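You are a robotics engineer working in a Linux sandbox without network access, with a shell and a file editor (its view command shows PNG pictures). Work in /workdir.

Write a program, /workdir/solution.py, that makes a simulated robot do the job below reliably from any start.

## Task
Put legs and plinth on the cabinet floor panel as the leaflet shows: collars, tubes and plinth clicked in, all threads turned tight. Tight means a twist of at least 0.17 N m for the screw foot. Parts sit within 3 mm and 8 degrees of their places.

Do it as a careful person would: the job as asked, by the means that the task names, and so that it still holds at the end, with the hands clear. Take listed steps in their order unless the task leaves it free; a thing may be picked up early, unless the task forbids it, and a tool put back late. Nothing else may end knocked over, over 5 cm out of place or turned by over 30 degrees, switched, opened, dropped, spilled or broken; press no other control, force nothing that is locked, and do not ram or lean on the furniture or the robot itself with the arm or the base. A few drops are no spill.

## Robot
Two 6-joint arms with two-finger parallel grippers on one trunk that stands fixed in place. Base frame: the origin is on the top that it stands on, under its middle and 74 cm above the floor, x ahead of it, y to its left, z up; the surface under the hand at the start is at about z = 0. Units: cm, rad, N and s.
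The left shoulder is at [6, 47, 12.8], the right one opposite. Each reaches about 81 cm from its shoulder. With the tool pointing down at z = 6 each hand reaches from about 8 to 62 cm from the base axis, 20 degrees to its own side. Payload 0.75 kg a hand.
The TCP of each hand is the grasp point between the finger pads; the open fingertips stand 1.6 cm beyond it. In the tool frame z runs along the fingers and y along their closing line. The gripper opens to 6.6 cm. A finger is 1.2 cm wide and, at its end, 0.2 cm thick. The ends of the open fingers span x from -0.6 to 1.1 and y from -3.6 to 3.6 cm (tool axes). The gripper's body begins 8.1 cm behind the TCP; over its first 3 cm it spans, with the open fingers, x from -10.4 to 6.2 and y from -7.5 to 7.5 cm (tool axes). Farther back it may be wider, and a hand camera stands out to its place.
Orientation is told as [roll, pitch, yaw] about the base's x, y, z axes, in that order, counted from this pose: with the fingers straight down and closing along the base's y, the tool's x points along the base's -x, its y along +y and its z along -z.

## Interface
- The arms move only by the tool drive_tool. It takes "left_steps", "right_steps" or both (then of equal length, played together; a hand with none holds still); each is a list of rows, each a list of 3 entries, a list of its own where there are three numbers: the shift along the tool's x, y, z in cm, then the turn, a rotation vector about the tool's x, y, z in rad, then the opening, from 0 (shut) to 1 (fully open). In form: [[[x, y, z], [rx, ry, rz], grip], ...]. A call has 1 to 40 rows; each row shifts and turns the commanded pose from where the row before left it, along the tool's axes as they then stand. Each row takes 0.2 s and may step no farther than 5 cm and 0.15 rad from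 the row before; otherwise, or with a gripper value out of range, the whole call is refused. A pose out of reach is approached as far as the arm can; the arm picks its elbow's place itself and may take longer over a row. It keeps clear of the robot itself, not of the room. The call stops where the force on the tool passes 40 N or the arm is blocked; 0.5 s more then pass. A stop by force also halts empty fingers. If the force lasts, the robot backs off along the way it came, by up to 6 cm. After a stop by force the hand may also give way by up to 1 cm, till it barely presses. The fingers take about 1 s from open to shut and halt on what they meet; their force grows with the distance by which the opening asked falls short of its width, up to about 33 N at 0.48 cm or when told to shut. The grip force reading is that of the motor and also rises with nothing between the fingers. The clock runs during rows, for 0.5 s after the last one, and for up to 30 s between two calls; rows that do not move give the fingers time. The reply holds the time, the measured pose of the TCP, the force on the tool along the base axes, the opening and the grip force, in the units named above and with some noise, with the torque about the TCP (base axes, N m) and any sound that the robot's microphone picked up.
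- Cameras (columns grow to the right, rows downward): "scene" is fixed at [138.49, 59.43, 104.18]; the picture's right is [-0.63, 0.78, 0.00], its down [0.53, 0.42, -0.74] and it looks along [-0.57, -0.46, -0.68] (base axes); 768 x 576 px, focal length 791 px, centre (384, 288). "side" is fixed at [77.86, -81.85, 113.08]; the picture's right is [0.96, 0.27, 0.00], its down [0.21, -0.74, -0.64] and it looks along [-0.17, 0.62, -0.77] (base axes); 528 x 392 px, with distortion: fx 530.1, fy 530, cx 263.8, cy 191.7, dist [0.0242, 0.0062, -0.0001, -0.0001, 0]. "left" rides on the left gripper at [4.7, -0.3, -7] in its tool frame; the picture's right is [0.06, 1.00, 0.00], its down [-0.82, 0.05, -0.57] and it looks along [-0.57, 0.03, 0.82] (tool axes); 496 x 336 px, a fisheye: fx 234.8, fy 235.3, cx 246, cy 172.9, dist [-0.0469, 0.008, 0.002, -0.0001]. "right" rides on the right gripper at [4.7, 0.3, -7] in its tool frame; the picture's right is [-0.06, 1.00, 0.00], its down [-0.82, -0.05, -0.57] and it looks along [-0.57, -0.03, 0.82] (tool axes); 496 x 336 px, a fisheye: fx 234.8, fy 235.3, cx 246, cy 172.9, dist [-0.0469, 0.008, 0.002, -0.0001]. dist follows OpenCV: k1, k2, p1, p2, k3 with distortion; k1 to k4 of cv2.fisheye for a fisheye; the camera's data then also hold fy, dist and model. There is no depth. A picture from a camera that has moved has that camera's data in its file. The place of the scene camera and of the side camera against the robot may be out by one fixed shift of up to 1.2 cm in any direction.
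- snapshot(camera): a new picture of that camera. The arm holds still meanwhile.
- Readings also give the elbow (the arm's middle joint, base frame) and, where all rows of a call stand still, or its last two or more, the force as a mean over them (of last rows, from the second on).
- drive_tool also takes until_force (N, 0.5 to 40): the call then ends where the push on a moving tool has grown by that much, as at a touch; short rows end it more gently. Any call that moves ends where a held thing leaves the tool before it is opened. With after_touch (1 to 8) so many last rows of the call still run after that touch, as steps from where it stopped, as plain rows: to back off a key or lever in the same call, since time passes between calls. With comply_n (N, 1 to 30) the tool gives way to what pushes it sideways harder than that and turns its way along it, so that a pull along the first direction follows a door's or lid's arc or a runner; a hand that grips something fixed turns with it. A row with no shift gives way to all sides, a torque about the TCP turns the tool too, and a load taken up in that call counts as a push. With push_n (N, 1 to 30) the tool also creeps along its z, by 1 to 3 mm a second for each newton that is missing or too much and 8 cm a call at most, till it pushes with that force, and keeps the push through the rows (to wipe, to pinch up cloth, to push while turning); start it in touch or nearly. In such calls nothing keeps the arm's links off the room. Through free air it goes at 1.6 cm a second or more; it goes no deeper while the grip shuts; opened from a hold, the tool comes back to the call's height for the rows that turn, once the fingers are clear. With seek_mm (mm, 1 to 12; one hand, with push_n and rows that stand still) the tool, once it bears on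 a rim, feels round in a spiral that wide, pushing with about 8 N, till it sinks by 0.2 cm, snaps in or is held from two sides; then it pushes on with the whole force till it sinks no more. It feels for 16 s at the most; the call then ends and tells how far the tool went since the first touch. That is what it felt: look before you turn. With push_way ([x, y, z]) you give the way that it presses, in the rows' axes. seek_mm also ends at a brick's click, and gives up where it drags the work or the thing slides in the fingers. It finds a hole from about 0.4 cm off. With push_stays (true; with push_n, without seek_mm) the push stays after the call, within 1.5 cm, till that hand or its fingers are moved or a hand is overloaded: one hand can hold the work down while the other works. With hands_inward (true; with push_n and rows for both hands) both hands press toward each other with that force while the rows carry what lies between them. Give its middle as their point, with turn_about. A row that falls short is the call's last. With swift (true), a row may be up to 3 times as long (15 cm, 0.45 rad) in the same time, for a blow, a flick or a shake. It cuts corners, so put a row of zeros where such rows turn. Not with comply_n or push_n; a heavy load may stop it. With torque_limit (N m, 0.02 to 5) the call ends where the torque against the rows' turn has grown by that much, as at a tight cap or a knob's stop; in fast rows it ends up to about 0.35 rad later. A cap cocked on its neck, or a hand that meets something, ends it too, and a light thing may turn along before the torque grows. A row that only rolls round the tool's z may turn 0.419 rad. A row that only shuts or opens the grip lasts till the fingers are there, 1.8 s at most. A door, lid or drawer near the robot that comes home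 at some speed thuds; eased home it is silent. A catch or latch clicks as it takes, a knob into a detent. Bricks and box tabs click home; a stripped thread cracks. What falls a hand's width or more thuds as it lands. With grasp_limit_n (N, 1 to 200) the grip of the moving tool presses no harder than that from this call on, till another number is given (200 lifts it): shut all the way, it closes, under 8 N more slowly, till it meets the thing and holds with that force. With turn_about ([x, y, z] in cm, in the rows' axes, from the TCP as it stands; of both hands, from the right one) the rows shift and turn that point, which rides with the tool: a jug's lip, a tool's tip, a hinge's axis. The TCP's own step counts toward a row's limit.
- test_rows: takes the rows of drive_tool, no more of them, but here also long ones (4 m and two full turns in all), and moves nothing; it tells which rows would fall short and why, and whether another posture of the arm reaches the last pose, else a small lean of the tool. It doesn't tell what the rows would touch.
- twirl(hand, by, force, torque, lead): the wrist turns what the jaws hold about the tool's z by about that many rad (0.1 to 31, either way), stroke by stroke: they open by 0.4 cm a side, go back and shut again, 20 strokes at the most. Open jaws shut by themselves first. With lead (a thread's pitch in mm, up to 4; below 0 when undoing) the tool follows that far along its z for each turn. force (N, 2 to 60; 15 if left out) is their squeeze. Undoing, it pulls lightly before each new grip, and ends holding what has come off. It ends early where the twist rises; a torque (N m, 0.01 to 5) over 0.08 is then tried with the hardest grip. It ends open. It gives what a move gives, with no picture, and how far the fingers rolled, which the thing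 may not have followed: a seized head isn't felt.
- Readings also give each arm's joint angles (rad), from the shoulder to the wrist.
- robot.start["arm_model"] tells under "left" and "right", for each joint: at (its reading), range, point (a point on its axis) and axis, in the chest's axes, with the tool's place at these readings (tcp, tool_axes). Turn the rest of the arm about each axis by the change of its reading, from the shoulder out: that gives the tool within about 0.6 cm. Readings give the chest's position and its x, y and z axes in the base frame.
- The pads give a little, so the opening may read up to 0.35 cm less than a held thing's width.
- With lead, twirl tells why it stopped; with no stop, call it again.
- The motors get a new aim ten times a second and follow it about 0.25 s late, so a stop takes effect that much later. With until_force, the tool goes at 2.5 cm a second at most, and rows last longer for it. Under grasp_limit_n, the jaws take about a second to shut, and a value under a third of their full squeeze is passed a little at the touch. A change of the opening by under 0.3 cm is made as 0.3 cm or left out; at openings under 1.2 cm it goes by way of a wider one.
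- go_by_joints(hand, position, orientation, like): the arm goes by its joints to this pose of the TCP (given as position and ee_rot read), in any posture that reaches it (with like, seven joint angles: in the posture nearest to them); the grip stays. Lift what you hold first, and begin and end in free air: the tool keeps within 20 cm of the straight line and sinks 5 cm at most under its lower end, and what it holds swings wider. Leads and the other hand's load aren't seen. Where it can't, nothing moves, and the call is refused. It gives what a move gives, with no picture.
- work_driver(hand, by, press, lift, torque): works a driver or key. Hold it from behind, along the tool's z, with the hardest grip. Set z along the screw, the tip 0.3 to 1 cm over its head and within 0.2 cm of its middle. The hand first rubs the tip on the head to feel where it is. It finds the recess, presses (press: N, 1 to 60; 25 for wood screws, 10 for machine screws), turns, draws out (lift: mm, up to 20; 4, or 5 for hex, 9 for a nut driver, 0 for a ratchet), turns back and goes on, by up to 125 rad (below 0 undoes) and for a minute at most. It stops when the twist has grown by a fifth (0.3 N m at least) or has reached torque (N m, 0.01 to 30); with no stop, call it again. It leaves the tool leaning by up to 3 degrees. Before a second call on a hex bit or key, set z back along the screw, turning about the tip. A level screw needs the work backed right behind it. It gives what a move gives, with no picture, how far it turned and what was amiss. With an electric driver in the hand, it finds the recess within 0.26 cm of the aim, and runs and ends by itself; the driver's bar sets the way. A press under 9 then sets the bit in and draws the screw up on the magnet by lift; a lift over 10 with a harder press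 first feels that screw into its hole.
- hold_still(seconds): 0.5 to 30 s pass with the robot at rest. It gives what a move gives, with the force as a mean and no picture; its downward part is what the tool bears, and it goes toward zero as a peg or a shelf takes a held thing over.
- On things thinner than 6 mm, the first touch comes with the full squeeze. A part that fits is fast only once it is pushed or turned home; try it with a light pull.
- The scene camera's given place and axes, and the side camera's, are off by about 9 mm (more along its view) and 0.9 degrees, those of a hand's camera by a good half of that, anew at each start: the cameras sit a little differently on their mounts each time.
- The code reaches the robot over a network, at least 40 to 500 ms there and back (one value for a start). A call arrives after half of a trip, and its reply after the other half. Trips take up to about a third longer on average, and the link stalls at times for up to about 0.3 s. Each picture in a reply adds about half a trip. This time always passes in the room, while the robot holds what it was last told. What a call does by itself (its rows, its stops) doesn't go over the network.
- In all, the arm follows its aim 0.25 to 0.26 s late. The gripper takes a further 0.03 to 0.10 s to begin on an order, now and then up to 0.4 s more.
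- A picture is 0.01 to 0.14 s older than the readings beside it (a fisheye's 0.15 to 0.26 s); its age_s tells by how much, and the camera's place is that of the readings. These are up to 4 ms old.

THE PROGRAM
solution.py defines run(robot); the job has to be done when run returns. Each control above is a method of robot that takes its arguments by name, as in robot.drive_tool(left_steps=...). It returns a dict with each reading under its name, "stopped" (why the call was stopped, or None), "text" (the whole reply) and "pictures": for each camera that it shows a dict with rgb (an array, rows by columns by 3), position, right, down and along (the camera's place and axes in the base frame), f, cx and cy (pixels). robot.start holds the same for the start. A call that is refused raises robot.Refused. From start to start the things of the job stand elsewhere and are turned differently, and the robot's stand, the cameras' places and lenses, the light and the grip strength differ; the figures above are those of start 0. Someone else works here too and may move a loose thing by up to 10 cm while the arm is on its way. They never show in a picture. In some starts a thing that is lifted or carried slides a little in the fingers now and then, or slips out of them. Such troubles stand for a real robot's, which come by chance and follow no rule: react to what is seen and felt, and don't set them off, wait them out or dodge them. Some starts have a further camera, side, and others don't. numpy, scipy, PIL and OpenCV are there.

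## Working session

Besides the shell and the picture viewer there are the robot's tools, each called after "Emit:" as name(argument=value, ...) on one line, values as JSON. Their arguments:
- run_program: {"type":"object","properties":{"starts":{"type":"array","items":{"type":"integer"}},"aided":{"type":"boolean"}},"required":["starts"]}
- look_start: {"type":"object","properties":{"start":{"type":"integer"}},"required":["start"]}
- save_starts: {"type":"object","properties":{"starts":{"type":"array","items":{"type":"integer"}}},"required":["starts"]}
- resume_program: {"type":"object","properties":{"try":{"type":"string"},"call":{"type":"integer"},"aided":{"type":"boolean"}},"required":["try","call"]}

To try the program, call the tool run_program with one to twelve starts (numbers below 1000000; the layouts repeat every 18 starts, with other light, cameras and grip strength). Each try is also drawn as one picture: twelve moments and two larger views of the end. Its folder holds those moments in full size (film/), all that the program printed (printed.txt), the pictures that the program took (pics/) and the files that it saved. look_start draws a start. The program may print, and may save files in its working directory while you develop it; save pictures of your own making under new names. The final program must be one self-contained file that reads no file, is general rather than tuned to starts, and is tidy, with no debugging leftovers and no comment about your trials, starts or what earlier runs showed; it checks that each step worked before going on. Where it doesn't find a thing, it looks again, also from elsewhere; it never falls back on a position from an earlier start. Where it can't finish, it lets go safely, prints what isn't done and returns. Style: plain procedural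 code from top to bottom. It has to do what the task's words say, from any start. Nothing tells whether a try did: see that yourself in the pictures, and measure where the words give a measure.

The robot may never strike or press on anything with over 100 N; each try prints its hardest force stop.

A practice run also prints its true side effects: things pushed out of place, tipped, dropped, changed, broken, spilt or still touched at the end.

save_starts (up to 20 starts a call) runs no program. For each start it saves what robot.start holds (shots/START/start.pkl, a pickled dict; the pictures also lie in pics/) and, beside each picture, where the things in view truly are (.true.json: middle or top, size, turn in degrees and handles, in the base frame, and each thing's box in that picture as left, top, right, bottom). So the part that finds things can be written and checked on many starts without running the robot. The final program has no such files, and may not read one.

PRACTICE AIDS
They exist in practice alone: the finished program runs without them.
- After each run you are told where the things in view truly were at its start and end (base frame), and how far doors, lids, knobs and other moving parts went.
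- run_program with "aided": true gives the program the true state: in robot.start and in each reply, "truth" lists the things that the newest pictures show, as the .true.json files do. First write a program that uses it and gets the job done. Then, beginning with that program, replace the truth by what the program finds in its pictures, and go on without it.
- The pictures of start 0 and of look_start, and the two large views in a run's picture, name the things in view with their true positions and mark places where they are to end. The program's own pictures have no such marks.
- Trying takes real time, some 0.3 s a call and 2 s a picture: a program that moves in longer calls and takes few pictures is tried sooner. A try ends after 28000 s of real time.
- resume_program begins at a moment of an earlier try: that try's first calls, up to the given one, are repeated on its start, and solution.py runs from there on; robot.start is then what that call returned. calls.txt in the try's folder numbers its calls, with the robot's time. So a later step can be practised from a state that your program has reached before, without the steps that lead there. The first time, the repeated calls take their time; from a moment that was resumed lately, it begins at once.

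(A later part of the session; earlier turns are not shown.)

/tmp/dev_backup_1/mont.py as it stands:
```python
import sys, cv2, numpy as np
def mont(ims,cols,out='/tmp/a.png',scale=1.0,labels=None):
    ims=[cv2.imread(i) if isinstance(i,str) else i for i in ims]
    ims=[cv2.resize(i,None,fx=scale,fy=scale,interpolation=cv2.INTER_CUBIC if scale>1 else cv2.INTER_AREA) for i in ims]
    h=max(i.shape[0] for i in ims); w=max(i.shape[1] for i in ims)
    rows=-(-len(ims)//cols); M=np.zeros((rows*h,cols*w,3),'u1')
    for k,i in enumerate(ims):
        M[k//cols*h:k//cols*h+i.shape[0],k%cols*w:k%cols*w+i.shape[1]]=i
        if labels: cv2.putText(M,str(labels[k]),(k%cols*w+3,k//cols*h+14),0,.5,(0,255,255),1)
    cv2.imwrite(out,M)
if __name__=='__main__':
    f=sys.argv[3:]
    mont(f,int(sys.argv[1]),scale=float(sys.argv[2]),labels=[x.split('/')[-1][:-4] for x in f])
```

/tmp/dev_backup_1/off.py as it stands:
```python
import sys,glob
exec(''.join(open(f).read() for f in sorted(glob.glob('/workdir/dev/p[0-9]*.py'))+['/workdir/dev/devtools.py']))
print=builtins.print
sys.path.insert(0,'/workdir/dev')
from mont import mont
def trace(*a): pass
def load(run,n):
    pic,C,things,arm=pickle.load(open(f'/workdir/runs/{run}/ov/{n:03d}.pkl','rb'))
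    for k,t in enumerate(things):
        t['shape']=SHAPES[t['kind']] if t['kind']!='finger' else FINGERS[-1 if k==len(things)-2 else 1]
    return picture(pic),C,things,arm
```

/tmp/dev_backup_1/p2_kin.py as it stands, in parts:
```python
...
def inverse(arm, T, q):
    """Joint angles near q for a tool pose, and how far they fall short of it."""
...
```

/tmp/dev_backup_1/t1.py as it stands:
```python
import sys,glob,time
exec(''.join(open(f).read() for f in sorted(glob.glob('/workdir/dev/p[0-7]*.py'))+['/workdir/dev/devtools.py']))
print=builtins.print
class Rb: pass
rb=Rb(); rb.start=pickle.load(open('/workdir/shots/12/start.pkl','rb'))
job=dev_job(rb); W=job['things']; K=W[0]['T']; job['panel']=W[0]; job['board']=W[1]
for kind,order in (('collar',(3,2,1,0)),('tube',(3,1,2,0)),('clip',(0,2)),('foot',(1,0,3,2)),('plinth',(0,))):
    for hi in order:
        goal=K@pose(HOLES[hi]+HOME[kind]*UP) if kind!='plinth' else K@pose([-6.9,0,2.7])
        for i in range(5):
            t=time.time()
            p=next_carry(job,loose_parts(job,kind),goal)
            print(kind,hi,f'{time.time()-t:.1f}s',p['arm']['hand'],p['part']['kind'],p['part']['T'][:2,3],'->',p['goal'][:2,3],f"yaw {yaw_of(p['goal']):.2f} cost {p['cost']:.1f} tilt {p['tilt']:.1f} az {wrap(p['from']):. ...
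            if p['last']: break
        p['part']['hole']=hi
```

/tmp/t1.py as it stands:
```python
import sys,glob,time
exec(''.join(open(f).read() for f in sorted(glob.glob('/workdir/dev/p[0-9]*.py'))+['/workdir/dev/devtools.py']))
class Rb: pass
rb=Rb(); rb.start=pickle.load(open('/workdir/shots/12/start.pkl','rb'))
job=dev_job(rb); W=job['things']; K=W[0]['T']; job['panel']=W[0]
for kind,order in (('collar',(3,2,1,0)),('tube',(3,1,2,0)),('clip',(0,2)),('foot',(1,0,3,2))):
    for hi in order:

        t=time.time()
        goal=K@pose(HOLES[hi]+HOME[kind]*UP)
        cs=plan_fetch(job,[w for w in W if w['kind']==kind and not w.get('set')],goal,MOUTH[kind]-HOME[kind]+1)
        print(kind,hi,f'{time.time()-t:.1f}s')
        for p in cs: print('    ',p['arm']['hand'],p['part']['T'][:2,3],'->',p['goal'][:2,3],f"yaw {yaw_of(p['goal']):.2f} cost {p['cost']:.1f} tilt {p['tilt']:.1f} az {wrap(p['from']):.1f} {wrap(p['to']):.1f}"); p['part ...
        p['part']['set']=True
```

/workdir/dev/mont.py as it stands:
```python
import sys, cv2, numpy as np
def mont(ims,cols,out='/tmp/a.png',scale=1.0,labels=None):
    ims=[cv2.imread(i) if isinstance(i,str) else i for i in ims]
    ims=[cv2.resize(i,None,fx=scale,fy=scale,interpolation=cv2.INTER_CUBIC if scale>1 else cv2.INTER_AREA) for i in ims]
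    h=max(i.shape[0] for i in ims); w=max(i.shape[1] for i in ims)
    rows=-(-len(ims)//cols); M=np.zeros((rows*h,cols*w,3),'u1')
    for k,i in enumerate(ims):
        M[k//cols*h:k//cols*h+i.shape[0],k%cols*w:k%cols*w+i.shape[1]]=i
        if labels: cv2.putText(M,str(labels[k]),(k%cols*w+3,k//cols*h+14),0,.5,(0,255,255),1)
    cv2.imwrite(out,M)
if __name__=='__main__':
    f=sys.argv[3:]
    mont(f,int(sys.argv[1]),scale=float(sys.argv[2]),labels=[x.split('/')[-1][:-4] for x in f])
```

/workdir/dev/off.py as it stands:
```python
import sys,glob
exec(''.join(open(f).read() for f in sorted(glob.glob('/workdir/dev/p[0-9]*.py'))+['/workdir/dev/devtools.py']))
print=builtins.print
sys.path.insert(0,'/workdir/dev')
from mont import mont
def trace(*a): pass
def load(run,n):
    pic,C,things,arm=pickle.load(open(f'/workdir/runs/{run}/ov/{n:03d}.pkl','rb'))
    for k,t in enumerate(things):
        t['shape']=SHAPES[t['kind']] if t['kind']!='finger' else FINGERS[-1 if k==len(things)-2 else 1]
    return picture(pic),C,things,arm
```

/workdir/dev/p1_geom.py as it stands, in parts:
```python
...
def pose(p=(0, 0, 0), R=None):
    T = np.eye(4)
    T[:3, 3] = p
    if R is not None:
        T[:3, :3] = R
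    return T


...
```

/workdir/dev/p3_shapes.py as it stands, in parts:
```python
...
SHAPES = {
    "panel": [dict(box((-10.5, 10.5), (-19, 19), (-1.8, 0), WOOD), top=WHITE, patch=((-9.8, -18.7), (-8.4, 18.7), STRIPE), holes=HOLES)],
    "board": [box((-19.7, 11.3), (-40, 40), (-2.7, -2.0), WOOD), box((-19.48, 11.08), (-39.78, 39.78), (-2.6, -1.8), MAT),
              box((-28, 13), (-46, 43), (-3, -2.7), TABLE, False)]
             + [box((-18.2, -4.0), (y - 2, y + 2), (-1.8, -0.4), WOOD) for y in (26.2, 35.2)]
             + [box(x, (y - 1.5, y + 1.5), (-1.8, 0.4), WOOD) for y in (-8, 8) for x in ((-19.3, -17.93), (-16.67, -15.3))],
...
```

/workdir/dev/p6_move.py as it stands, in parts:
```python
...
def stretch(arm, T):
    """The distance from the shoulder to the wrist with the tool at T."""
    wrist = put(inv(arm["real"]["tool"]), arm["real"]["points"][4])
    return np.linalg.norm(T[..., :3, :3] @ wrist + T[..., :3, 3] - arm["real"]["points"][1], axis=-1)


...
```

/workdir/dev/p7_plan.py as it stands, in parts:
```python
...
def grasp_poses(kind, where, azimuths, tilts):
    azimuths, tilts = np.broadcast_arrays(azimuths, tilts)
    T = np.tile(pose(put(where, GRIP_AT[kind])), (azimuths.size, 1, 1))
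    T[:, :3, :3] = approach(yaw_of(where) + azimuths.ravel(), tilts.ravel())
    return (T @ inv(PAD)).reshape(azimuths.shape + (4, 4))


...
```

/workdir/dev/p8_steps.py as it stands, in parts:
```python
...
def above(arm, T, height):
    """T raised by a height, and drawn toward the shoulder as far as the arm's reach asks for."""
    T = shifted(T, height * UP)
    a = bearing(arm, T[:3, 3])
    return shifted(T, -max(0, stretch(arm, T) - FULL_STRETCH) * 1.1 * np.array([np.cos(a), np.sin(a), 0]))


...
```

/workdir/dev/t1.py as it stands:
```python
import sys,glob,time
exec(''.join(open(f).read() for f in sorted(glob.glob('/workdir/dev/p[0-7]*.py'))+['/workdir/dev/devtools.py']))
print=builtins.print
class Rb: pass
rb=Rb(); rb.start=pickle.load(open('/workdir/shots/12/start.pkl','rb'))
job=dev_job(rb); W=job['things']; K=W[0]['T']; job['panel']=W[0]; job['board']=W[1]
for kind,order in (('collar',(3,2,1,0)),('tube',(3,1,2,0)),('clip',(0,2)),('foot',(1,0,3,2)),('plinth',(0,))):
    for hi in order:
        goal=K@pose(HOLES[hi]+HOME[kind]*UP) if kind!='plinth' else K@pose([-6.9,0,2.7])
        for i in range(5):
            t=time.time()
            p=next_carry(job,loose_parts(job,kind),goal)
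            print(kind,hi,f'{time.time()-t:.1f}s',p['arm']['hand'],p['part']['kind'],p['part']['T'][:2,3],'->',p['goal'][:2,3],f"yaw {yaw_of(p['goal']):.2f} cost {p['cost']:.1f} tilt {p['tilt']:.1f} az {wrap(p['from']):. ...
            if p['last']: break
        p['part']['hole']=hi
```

```bash
cd /workdir; grep -n -A22 "CARRY t=46" runs/021_start15/log.txt | cut -c1-220 | head -70; python3 dev/t1.py
```

```text
251:CARRY t=465.8 right tube [ 46.47 -31.48   0.9 ] -> [65.25 -7.99  3.09] {'cost': 0.51, 'tilt': 0.9, 'from': 0.39, 'to': 0.65}
252-Setback: row 1 steps farther than a row can; nothing moved.
253-   TRUTH clip [63.5, 31.7, 1.7] y90; clip [63.5, 40.7, 1.7] y90; collar [65.0, -8.0, 3.4] y121; tube [66.7, -29.5, 5.0] y90; foot [52.5, 31.7, 3.0] y90; collar [55.5, 19.0, 3.4] y135; tube [65.0, 19.0, 7.2] y144; foo
254-Setback: row 18 steps farther than a row can; nothing moved.
255-   TRUTH clip [63.5, 31.7, 1.7] y90; clip [63.5, 40.7, 1.7] y90; collar [65.0, -8.0, 3.4] y121; tube [66.7, -29.5, 5.0] y90; foot [52.5, 31.7, 3.0] y90; collar [55.5, 19.0, 3.4] y135; tube [65.0, 19.0, 7.2] y144; foo
256-  look #71 t=473.4 seen [717. 652.] change [-0.09  0.12 -0.33] [ 0.6 -0.5  0.2] gain 1.25
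257-  look #72 t=477.1 seen [253. 240.] change [-0.01 -0.    0.  ] [0. 0. 0.] gain 1.17
258-  look #73 t=480.7 seen [266. 240.] change [-0.01 -0.02  0.02] [ 0. -0.  0.] gain 1.16
259-  look #74 t=487.0 seen [339. 324.] change [-0.04  0.03  0.01] [ 0.   0.  -0.1] gain 1.06
260-  look #75 t=490.6 seen [252. 218.] change [-0.01  0.01  0.01] [0. 0. 0.] gain 1.33
261-  look #76 t=493.3 seen [716. 651.] change [-0.11  0.04 -0.22] [ 0.6 -0.5  0.2] gain 1.25
262-  found clip [64.59 31.69  0.9 ] 0 0.92
263-  found tube [ 60.1  -20.97   0.9 ] 0 0.89
264-  found clip [64.56 40.69  0.9 ] 0 0.88
265-  found tube [ 67.02 -29.5    0.9 ] 0 0.85
266-  found tube [ 46.33 -31.21   0.9 ] 0 0.81
267-  found foot [52.59 31.66  0.9 ] 0 0.74
268-  found foot [52.56 40.66  0.9 ] 0 0.74
269-  found foot [44.01 40.63  0.9 ] 0 0.69
270-  found foot [45.22 37.49  0.9 ] 0 0.27
271-  look #77 t=493.3 seen [955. 899.] change [ 0.06 -0.01 -0.43] [ 0.6 -0.4  0.2] gain 1.26
272-  look #78 t=501.9 seen [629. 565.] change [0.01 0.03 0.02] [-0.  0. -0.] gain 1.31
273-  look #79 t=505.4 seen [525. 504.] change [-0.01 -0.01 -0.01] [0.1 0.  0. ] gain 0.99
collar 3 4.3s right collar [ 43.3 -29.5] -> [55.7  0.5] yaw 0.00 cost 0.3 tilt 0.7 az 0.4 0.8
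collar 3 0.6s left collar [55.7  0.5] -> [65.2 19. ] yaw 0.00 cost 0.2 tilt 0.7 az -0.8 -0.4
collar 2 20.8s right tube [ 51.1 -29.5] -> [ 42.7  -31.25] yaw 0.00 cost 0.0 tilt 0.2 az 0.4 0.4
collar 2 4.4s right collar [ 58.9 -29.5] -> [55.7  0.5] yaw 0.00 cost 0.3 tilt 0.7 az 0.3 0.8
collar 2 0.6s left collar [55.7  0.5] -> [55.7 19. ] yaw 0.00 cost 0.2 tilt 0.7 az -0.8 -0.5
collar 1 14.8s right tube [ 58.9 -20.5] -> [ 56.7  -31.25] yaw 0.00 cost 0.5 tilt 0.3 az 0.5 0.3
collar 1 0.3s right collar [ 66.7 -20.5] -> [65.2 -8. ] yaw 0.00 cost 0.5 tilt 0.8 az 0.0 0.5
collar 0 13.1s right tube [ 43.3 -20.5] -> [ 60.2  -20.75] yaw 0.00 cost 0.1 tilt 0.3 az 0.7 0.4
collar 0 0.3s right collar [ 51.1 -20.5] -> [55.7 -8. ] yaw 0.00 cost 0.0 tilt 0.4 az 0.5 0.7
tube 3 4.7s right tube [ 42.7  -31.25] -> [51.7  0.5] yaw 0.00 cost 0.2 tilt 0.6 az 0.4 0.9
tube 3 0.5s left tube [51.7  0.5] -> [65.2 19. ] yaw 0.00 cost 0.2 tilt 0.6 az -0.9 -0.4
tube 1 0.3s right tube [ 56.7  -31.25] -> [65.2 -8. ] yaw 0.00 cost 0.5 tilt 0.9 az 0.3 0.7
tube 2 4.7s right tube [ 66.7 -29.5] -> [51.7  0.5] yaw 0.00 cost 0.2 tilt 0.6 az 0.3 0.9
tube 2 0.4s left tube [51.7  0.5] -> [55.7 19. ] yaw 0.00 cost 0.2 tilt 0.6 az -0.9 -0.5
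tube 0 0.2s right tube [ 60.2  -20.75] -> [55.7 -8. ] yaw 0.00 cost 0.1 tilt 0.5 az 0.4 0.7
clip 0 6.3s left clip [64.5 31.7] -> [55.7  2.5] yaw 0.00 cost 0.5 tilt 0.6 az -0.5 -0.5
clip 0 0.4s right clip [55.7  2.5] -> [55.7 -8. ] yaw 0.00 cost 1.9 tilt 0.8 az 0.4 0.4
clip 2 0.3s left clip [64.5 40.7] -> [55.7 19. ] yaw 0.00 cost 0.0 tilt 0.3 az -0.3 -0.3
foot 1 7.0s left foot [43.8 40.7] -> [55.7  4.5] yaw 0.00 cost 0.1 tilt 0.6 az -0.1 -0.7
foot 1 0.8s right foot [55.7  4.5] -> [65.2 -8. ] yaw 0.00 cost 1.0 tilt 0.9 az 0.5 0.7
foot 0 0.7s left foot [52.5 40.7] -> [55.7 -8. ] yaw 0.00 cost 1.3 tilt 1.1 az -0.9 -0.8
foot 3 0.5s left foot [43.8 31.7] -> [65.2 19. ] yaw 0.00 cost 0.5 tilt 0.7 az -1.0 -0.4
foot 2 0.4s left foot [52.5 31.7] -> [55.7 19. ] yaw 0.00 cost 0.0 tilt 0.3 az -0.3 -0.5
plinth 0 0.0s left plinth [44.1  5.5] -> [52.3  5.5] yaw 0.00 cost 1.0 tilt 0.5 az -1.6 -1.6
```

```bash
cd /workdir; cat > dev/t12.py <<'EOF'
from off import *
job=pickle.load(open('/workdir/runs/021_start15/cp_before_tube1.pkl','rb'))
for t in job["things"]: t["shape"] = SHAPES[t["kind"]]
arm=job['arms']['right']
print(arm['model']['range'], arm['model']['points'], arm['model']['axes'], arm['model']['at'], arm['model']['tool'])
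for h in (6,3,0):
    T=above(arm,grasp_poses('tube',pose([46.47,-31.48,.9]),.39,.9),h)
    print(inverse(arm['real'],T,arm['q']), stretch(arm,T))
EOF
cd dev; python3 t12.py; grep "found\|look #[0-9] " ../runs/021_start58/log.txt | head -40; grep -n -A6 "CARRY t=60" ../runs/021_start5/log.txt | cut -c1-200;  grep -n -A8 "CARRY t=40[12]" ../runs/021_start13/log.txt | cut -c1-900; grep -n -A8 "CARRY t=6[01][09]" ../runs/021_start7/log.txt | cut -c1-900
```

```text
[[-3.05  3.05]
 [-1.82  1.22]
 [ 0.03  3.11]
 [-3.05  3.05]
 [-1.83  2.2 ]
 [-3.05  3.05]] [[  6.   -47.     8.01]
 [  6.   -47.    12.81]
 [ 13.54 -40.51  41.73]
 [ 28.71 -27.47  42.18]
 [ 36.28 -20.94  42.41]
 [ 36.18 -21.03  31.94]] [[ 0.    0.    1.  ]
 [-0.65  0.76  0.  ]
 [-0.65  0.76  0.  ]
 [ 0.76  0.65  0.02]
 [-0.65  0.76 -0.  ]
 [-0.01 -0.01 -1.  ]] [ 0.71  0.14  1.41 -0.    1.61  0.71] [[ -1.    -0.    -0.01  36.1 ]
 [ -0.     1.    -0.01 -21.12]
 [  0.01  -0.01  -1.    22.44]
 [  0.     0.     0.     1.  ]]
(array([ 0.38, -0.05,  2.31, -1.  , -0.01,  0.87]), np.float64(0.0009752404435615089)) 29.67488785094599
(array([ 0.38,  0.02,  2.35, -0.25, -0.11,  0.12]), np.float64(0.0002137199347581347)) 28.676526252727715
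(array([ 0.38,  0.11,  2.38, -0.17, -0.23,  0.03]), np.float64(0.0001564861985235738)) 27.965824623646302
  look #1 t=0 seen [555. 494.] change [-0.21  0.28  0.48] [-0.2 -0.4  0. ] gain 0.98
  look #2 t=12.8 seen [207. 172.] change [-0.81  0.47 -0.35] [ 1.6 -0.2 -3. ] gain 1.75
  look #3 t=16.6 seen [184. 102.] change [-0.1  -0.01  0.09] [0. 0. 0.] gain 1.97
  look #4 t=22.8 seen [246. 225.] change [-0.86  0.02  0.19] [ 0.3 -0.6  2.1] gain 1.01
  look #5 t=26.6 seen [197. 169.] change [-0.35  0.02 -0.06] [-0.   0.  -0.1] gain 0.90
  look #6 t=29.2 seen [559. 494.] change [-0.16  0.6   0.92] [-0.4 -0.4  0.1] gain 0.95
  found tube [ 65.68 -29.46   0.9 ] 0 0.85
  found collar [ 57.73 -29.4    0.9 ] 0 0.84
  found collar [ 50.15 -20.34   0.9 ] 0 0.83
  found collar [ 65.9  -20.46   0.9 ] 0 0.83
  found tube [ 57.95 -20.4    0.9 ] 0 0.87
  found foot [51.74 31.84  0.9 ] 0 0.79
  found foot [51.81 40.69  0.9 ] 0 0.79
  found tube [ 42.35 -20.28   0.9 ] 0 0.76
  found tube [ 50.08 -29.34   0.9 ] 0 0.72
  found collar [ 42.28 -29.43   0.9 ] 0 0.72
  found foot [43.11 40.9   0.9 ] 0 0.59
  found foot [43.19 32.06  0.9 ] 0 0.6
  look #7 t=29.2 seen [1057.  999.] change [0.09 0.63 0.77] [-0.3 -0.3  0.2] gain 0.96
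  look #8 t=36.2 seen [463. 325.] change [0.3  0.19 0.03] [ 0.   0.5 -0.1] gain 1.85
  look #9 t=39.5 seen [175. 134.] change [-0.07  0.03  0.05] [0.  0.  0.2] gain 2.08
Setback: a part is not to be found.
  found foot [52.04 31.84  0.9 ] 0 0.81
  found foot [51.96 40.84  0.9 ] 0 0.78
  found foot [43.26 40.91  0.9 ] 0 0.66
  found foot [43.34 31.9   0.9 ] 0 0.72
Setback: a part is not to be found.
  found foot [52.04 31.84  0.9 ] 0 0.81
  found foot [52.11 40.84  0.9 ] 0 0.79
  found foot [43.26 40.76  0.9 ] 0 0.69
  found foot [43.34 31.91  0.9 ] 0 0.54
Setback: a part is not to be found.
  found foot [52.04 31.84  0.9 ] 0 0.8
  found foot [52.11 40.84  0.9 ] 0 0.78
  found foot [43.41 40.91  0.9 ] 0 0.65
  found foot [43.34 31.91  0.9 ] 0 0.55
Setback: a part is not to be found.
  found foot [52.04 31.84  0.9 ] 0 0.81
  found foot [51.96 40.99  0.9 ] 0 0.79
  found foot [43.26 40.91  0.9 ] 0 0.67
33:CARRY t=60.0 right collar [ 42.56 -29.72   0.9 ] -> [51.   -1.64  2.7 ] {'cost': 0.09, 'tilt': 0.5, 'from': 0.39, 'to': 0.92}
34-  look #14 t=72.7 seen [431. 382.] change [ 0.08  0.04 -0.18] [ 0.1 -0.1 -0.1] gain 1.03
35-  shows collar [82.26 82.26]
36-  look #15 t=75.3 seen [364. 209.] change [ 0.02 -0.02 -0.03] [0.1 0.1 0. ] gain 1.10
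37-  shows collar [82.  1.]
38-  fill collar [82.  1.] 1049 382
39-Setback: a collar is not where it was seen.
--
259:CARRY t=603.4 right tube [ 56.23 -31.19   0.9 ] -> [ 55.96 -31.4    0.9 ] {'cost': 0.22, 'tilt': 0.2, 'from': 0.26, 'to': 0.26}
260-  look #99 t=617.6 seen [306. 256.] change [ 0. -0.  0.] [-0. -0. -0.] gain 1.02
261-  shows tube [53.42 53.42]
262-  look #100 t=619.9 seen [288. 214.] change [ 0.    0.01 -0.01] [0. 0. 0.] gain 1.14
263-  shows tube [77.34 71.66]
264-  look #101 t=622.1 seen [205. 127.] change [ 0.    0.01 -0.01] [ 0. -0.  0.] gain 1.10
265-  shows tube [79.58 54.72]
186:CARRY t=402.0 right collar [ 50.96 -19.75   0.9 ] -> [55.47 -7.24  1.7 ] {'cost': 0.03, 'tilt': 0.4, 'from': 0.52, 'to': 0.65}
187-  look #61 t=405.9 seen [373. 324.] change [-0.04 -0.01  0.04] [ 0.   0.  -0.1] gain 1.16
188-  shows collar [80.73 76.73]
189-  look #62 t=408.2 seen [318. 191.] change [-0.01  0.    0.  ] [-0.  0. -0.] gain 1.21
190-  shows collar [83.97  0.  ]
191-  fill collar [83.97  0.  ] 1046 0
192-Setback: a collar is not where it was seen.
193-   TRUTH clip [63.5, 31.7, 1.7] y90; clip [63.5, 40.7, 1.7] y90; collar [65.2, -8.0, 3.4] y121; tube [66.7, -29.5, 5.0] y90; foot [52.5, 31.7, 3.0] y90; collar [55.7, 19.0, 3.4] y135; tube [60.6, -31.5, 5.0] y75; foot [43.8, 31.7, 3.0] y90; collar [45.1, -17.9, 2.6] y93; tube [46.0, -31.2, 5.0] y90; foot [52.5, 40.7, 3.0] y90; collar [65.2, 19.0, 3.4] y150; tube [60.3, -21.2, 5.0] y83; foot [43.8, 40.7, 3.0] y90; plinth [42.9, 5.5, 5.5] y90; panel [59.2, 5.5, 1.8] y90
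194-  look #64 t=414.9 seen [403. 347.] change [-0.49  2.11 -1.75] [-1.3  0.2  0.6] gain 1.23
306:CARRY t=610.5 left clip [63.26 30.86  0.9 ] -> [54.79  1.46  2.69] {'cost': 0.53, 'tilt': 0.6, 'from': 5.76, 'to': 5.76}
307-  look #82 t=625.0 seen [417. 388.] change [ 0.02 -0.02  0.03] [ 0.1 -0.1  0.1] gain 0.88
308-  shows clip [149. 146.]
309-  look #83 t=627.2 seen [382. 176.] change [ 0.04 -0.01 -0.01] [-0. -0. -0.] gain 1.05
310-  shows clip [178.   0.]
311-Setback: a clip is not where it was seen.
312-   TRUTH clip [58.3, 36.0, 1.7] y90; clip [63.5, 40.7, 1.7] y90; collar [64.9, -8.1, 3.4] y129; tube [55.6, 19.0, 7.2] y153; foot [52.5, 31.7, 3.0] y90; collar [55.6, 19.0, 3.4] y135; tube [64.9, -8.1, 7.2] y97; foot [43.8, 31.7, 3.0] y90; collar [55.4, -8.0, 3.4] y97; tube [65.1, 18.9, 7.2] y150; foot [52.5, 40.7, 3.0] y90; collar [65.1, 18.9, 3.4] y137; tube [55.4, -8.0, 7.2] y83; foot [43.8, 40.7, 3.0] y90; plinth [42.9, 5.5, 5.5] y90; panel [59.0, 5.5, 1.8] y90
313-  look #85 t=634.0 seen [827. 759.] change [-0.13 -0.12 -0.81] [ 0.8 -0.7  0.2] gain 1.05
314-  look #86 t=637.8 seen [295. 280.] change [-0.02 -0.01  0.  ] [-0.   0.1  0. ] gain 1.12
```

```bash
cd /workdir/dev; cat > t13.py <<'EOF'
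from off import *
ims=[]
for run,ns in (('021_start58',(2,3,8,9)),):
    for n in ns:
        pic,C,things,arm=load(run,n); ims.append(pic['rgb'][...,::-1]); print(n,pic['gain'])
pic,C,things,arm=load('021_start58',6); ims.append(cv2.resize(pic['rgb'][200:368,400:648,::-1],None,fx=2,fy=2))
mont(ims,2,scale=1.5)
EOF
python3 t13.py; grep -n "look\|found" ../runs/021_start0/log.txt | sed -n '/t=9[3-9]/p' | head -20; sed -n 446,473p ../runs/021_start0/log.txt | cut -c1-120
```

```text
2 [1. 1. 1.]
3 [1. 1. 1.]
8 [1. 1. 1.]
9 [1. 1. 1.]
51:  look #15 t=95.1 seen [137. 122.] change [0.   0.01 0.01] [ 0. -0. -0.] gain 0.84
448:  look #125 t=935.1 seen [674. 610.] change [ 0.17 -0.04 -0.38] [0.2 0.3 0.1] gain 1.74
449:  look #126 t=939.1 seen [314. 302.] change [ 0.   -0.01  0.01] [0. 0. 0.] gain 1.30
450:  look #127 t=943.1 seen [322. 312.] change [0.01 0.   0.02] [ 0.1  0.  -0. ] gain 1.35
451:  look #128 t=950.0 seen [355. 335.] change [-0.03 -0.01  0.02] [-0.  0.  0.] gain 0.95
452:  look #129 t=954.0 seen [331. 306.] change [0.   0.01 0.01] [-0. -0.  0.] gain 1.14
453:  look #130 t=957.4 seen [673. 609.] change [ 0.25 -0.15 -0.27] [0.2 0.3 0. ] gain 1.74
459:  look #131 t=957.4 seen [884. 835.] change [ 0.13 -0.06 -0.09] [0.2 0.2 0.1] gain 1.74
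460:  look #132 t=965.1 seen [648. 609.] change [0.03 0.01 0.01] [ 0.   0.1 -0. ] gain 1.27
461:  look #133 t=968.8 seen [473. 452.] change [ 0.01 -0.02  0.02] [ 0.  0. -0.] gain 1.42
462:  look #134 t=975.2 seen [492. 449.] change [-0.06 -0.01  0.  ] [0.  0.1 0. ] gain 1.01
463:  look #135 t=979.0 seen [349. 334.] change [-0.    0.02  0.01] [-0.1 -0.  -0. ] gain 1.17
464:  look #136 t=982.6 seen [885. 836.] change [ 0.11 -0.11 -0.11] [0.2 0.2 0.1] gain 1.74
465:  look #137 t=982.6 seen [355. 303.] change [ 1.8   0.48 -0.53] [ 0.3 -0.7  0.1] gain 1.42
466:  look #138 t=982.6 seen [885. 836.] change [ 0.11 -0.08 -0.13] [0.2 0.2 0.1] gain 1.74
467:  look #139 t=989.8 seen [611. 556.] change [0.   0.03 0.01] [0.  0.  0.1] gain 1.30
468:  look #140 t=994.1 seen [524. 493.] change [-0.01  0.02  0.02] [ 0.   0.  -0.1] gain 1.28
Setback: a clip does not get to its place.
   TRUTH clip [54.2, 2.3, 3.5] y90; clip [63.5, 40.7, 1.7] y90; collar [64.8, -8.2, 3.4] y129; tube [55.4, 18.9, 7.2] y1
  look #125 t=935.1 seen [674. 610.] change [ 0.17 -0.04 -0.38] [0.2 0.3 0.1] gain 1.74
  look #126 t=939.1 seen [314. 302.] change [ 0.   -0.01  0.01] [0. 0. 0.] gain 1.30
  look #127 t=943.1 seen [322. 312.] change [0.01 0.   0.02] [ 0.1  0.  -0. ] gain 1.35
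  look #128 t=950.0 seen [355. 335.] change [-0.03 -0.01  0.02] [-0.  0.  0.] gain 0.95
  look #129 t=954.0 seen [331. 306.] change [0.   0.01 0.01] [-0. -0.  0.] gain 1.14
  look #130 t=957.4 seen [673. 609.] change [ 0.25 -0.15 -0.27] [0.2 0.3 0. ] gain 1.74
  found clip [65.02 41.72  0.9 ] 0 0.88
  found foot [60.61 32.68  0.9 ] 0 0.85
  found foot [53.11 32.6   0.9 ] 0 0.8
  found foot [44.33 41.67  0.9 ] 0 0.75
  found foot [44.41 32.53  0.9 ] 0 0.62
  look #131 t=957.4 seen [884. 835.] change [ 0.13 -0.06 -0.09] [0.2 0.2 0.1] gain 1.74
  look #132 t=965.1 seen [648. 609.] change [0.03 0.01 0.01] [ 0.   0.1 -0. ] gain 1.27
  look #133 t=968.8 seen [473. 452.] change [ 0.01 -0.02  0.02] [ 0.  0. -0.] gain 1.42
  look #134 t=975.2 seen [492. 449.] change [-0.06 -0.01  0.  ] [0.  0.1 0. ] gain 1.01
  look #135 t=979.0 seen [349. 334.] change [-0.    0.02  0.01] [-0.1 -0.  -0. ] gain 1.17
  look #136 t=982.6 seen [885. 836.] change [ 0.11 -0.11 -0.11] [0.2 0.2 0.1] gain 1.74
  look #137 t=982.6 seen [355. 303.] change [ 1.8   0.48 -0.53] [ 0.3 -0.7  0.1] gain 1.42
  look #138 t=982.6 seen [885. 836.] change [ 0.11 -0.08 -0.13] [0.2 0.2 0.1] gain 1.74
  look #139 t=989.8 seen [611. 556.] change [0.   0.03 0.01] [0.  0.  0.1] gain 1.30
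  look #140 t=994.1 seen [524. 493.] change [-0.01  0.02  0.02] [ 0.   0.  -0.1] gain 1.28
  look #141 t=1000.6 seen [501. 453.] change [ 0.03 -0.02  0.02] [ 0.  0. -0.] gain 1.13
  look #142 t=1005.0 seen [229. 199.] change [-0.01  0.   -0.  ] [-0.  0.  0.] gain 1.31
  look #143 t=1008.0 seen [884. 838.] change [ 0.09 -0.07 -0.21] [0.2 0.2 0.1] gain 1.74
  look #144 t=1008.0 seen [355. 301.] change [ 1.62  0.48 -0.42] [ 0.3 -0.8  0. ] gain 1.42
CHECKPOINT before_clip0x t 1012.6
```

View /tmp/a.png

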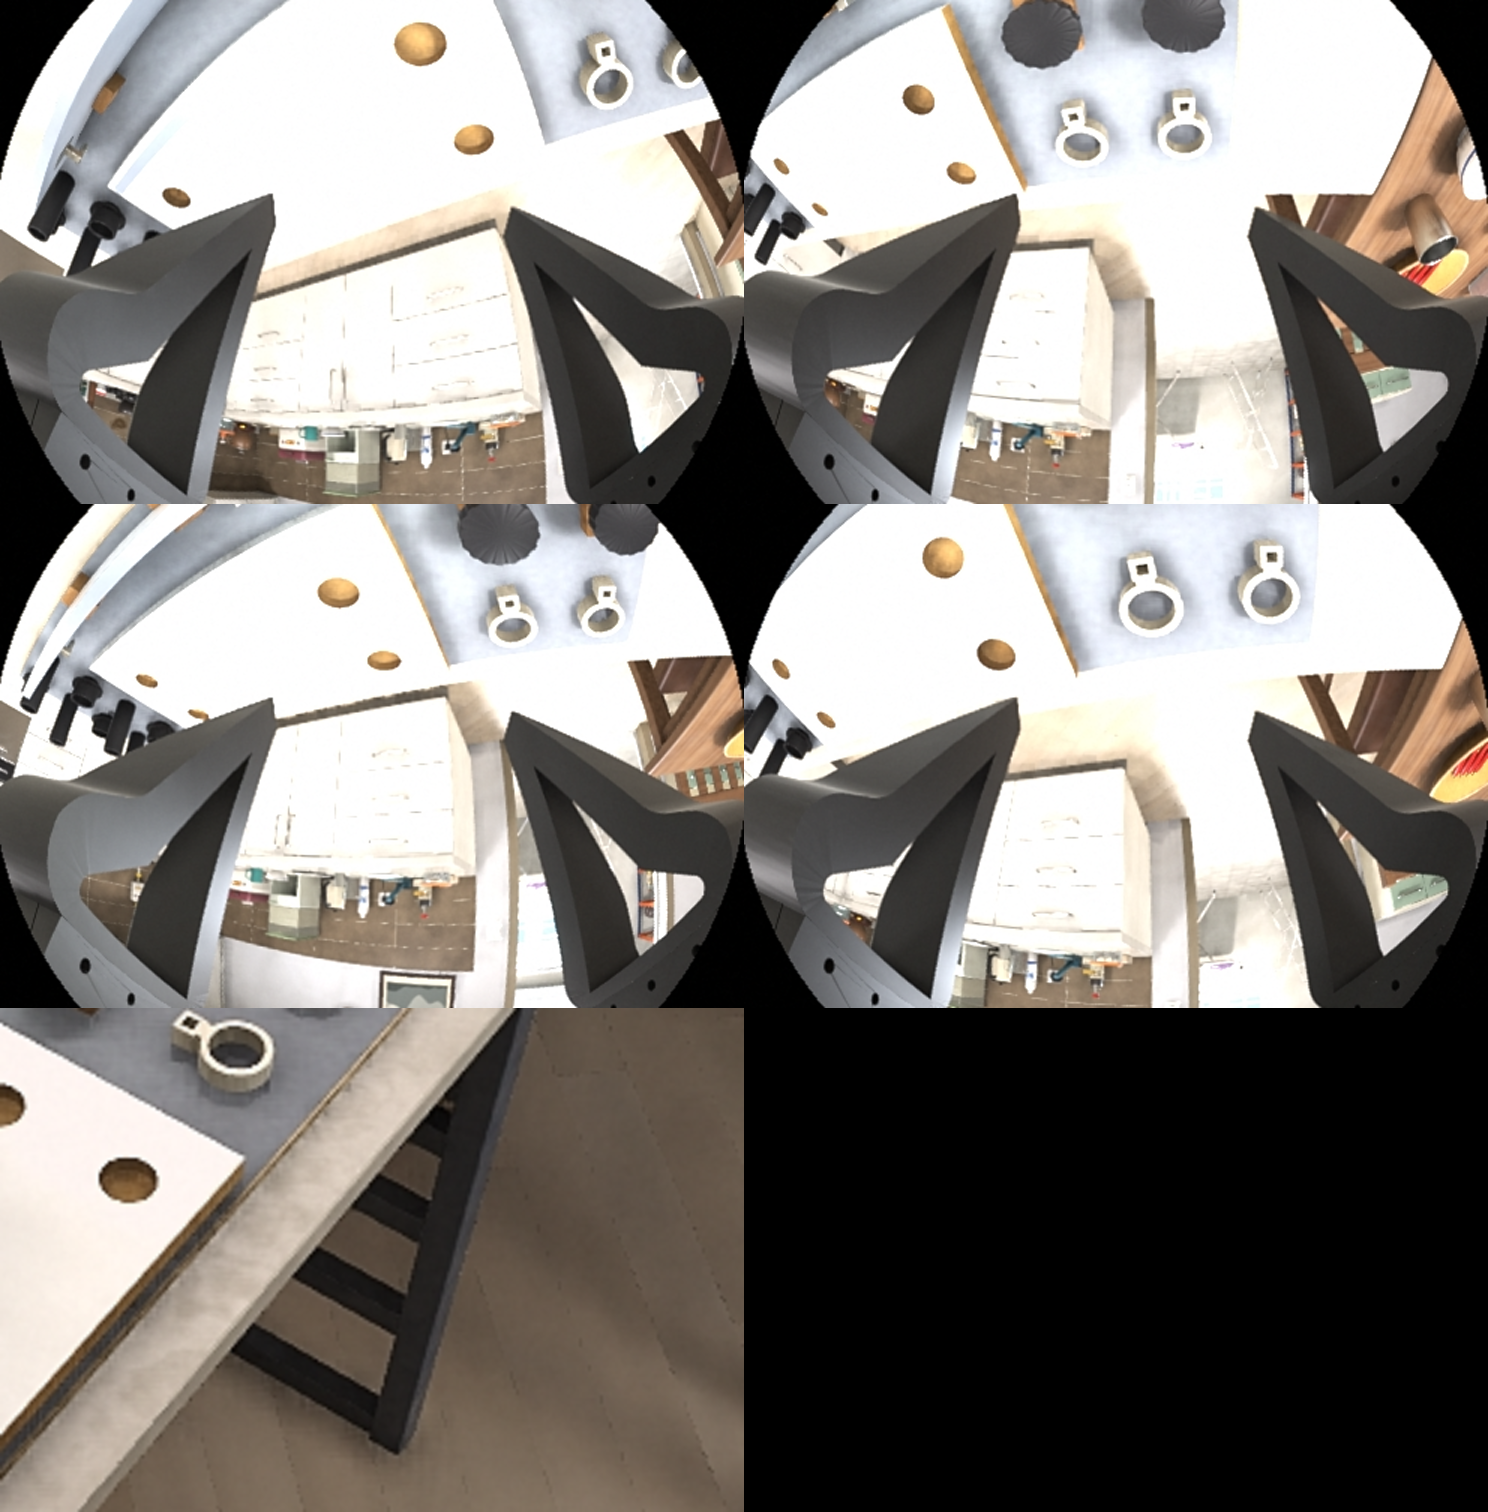

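```bash
cd /workdir; python3 - <<'EOF'
import sys,pickle,cv2
sys.path.insert(0,'dev')
from mont import mont
ims=[];lab=[]
for s in list(range(0,18))+[41,58]:
    st=pickle.load(open(f'shots/{s}/start.pkl','rb')); ims.append(st['pictures']['scene']['rgb'][...,::-1].copy()); lab.append(s)
mont(ims,4,scale=0.5,labels=lab)
EOF
```

```text
(no output)
```

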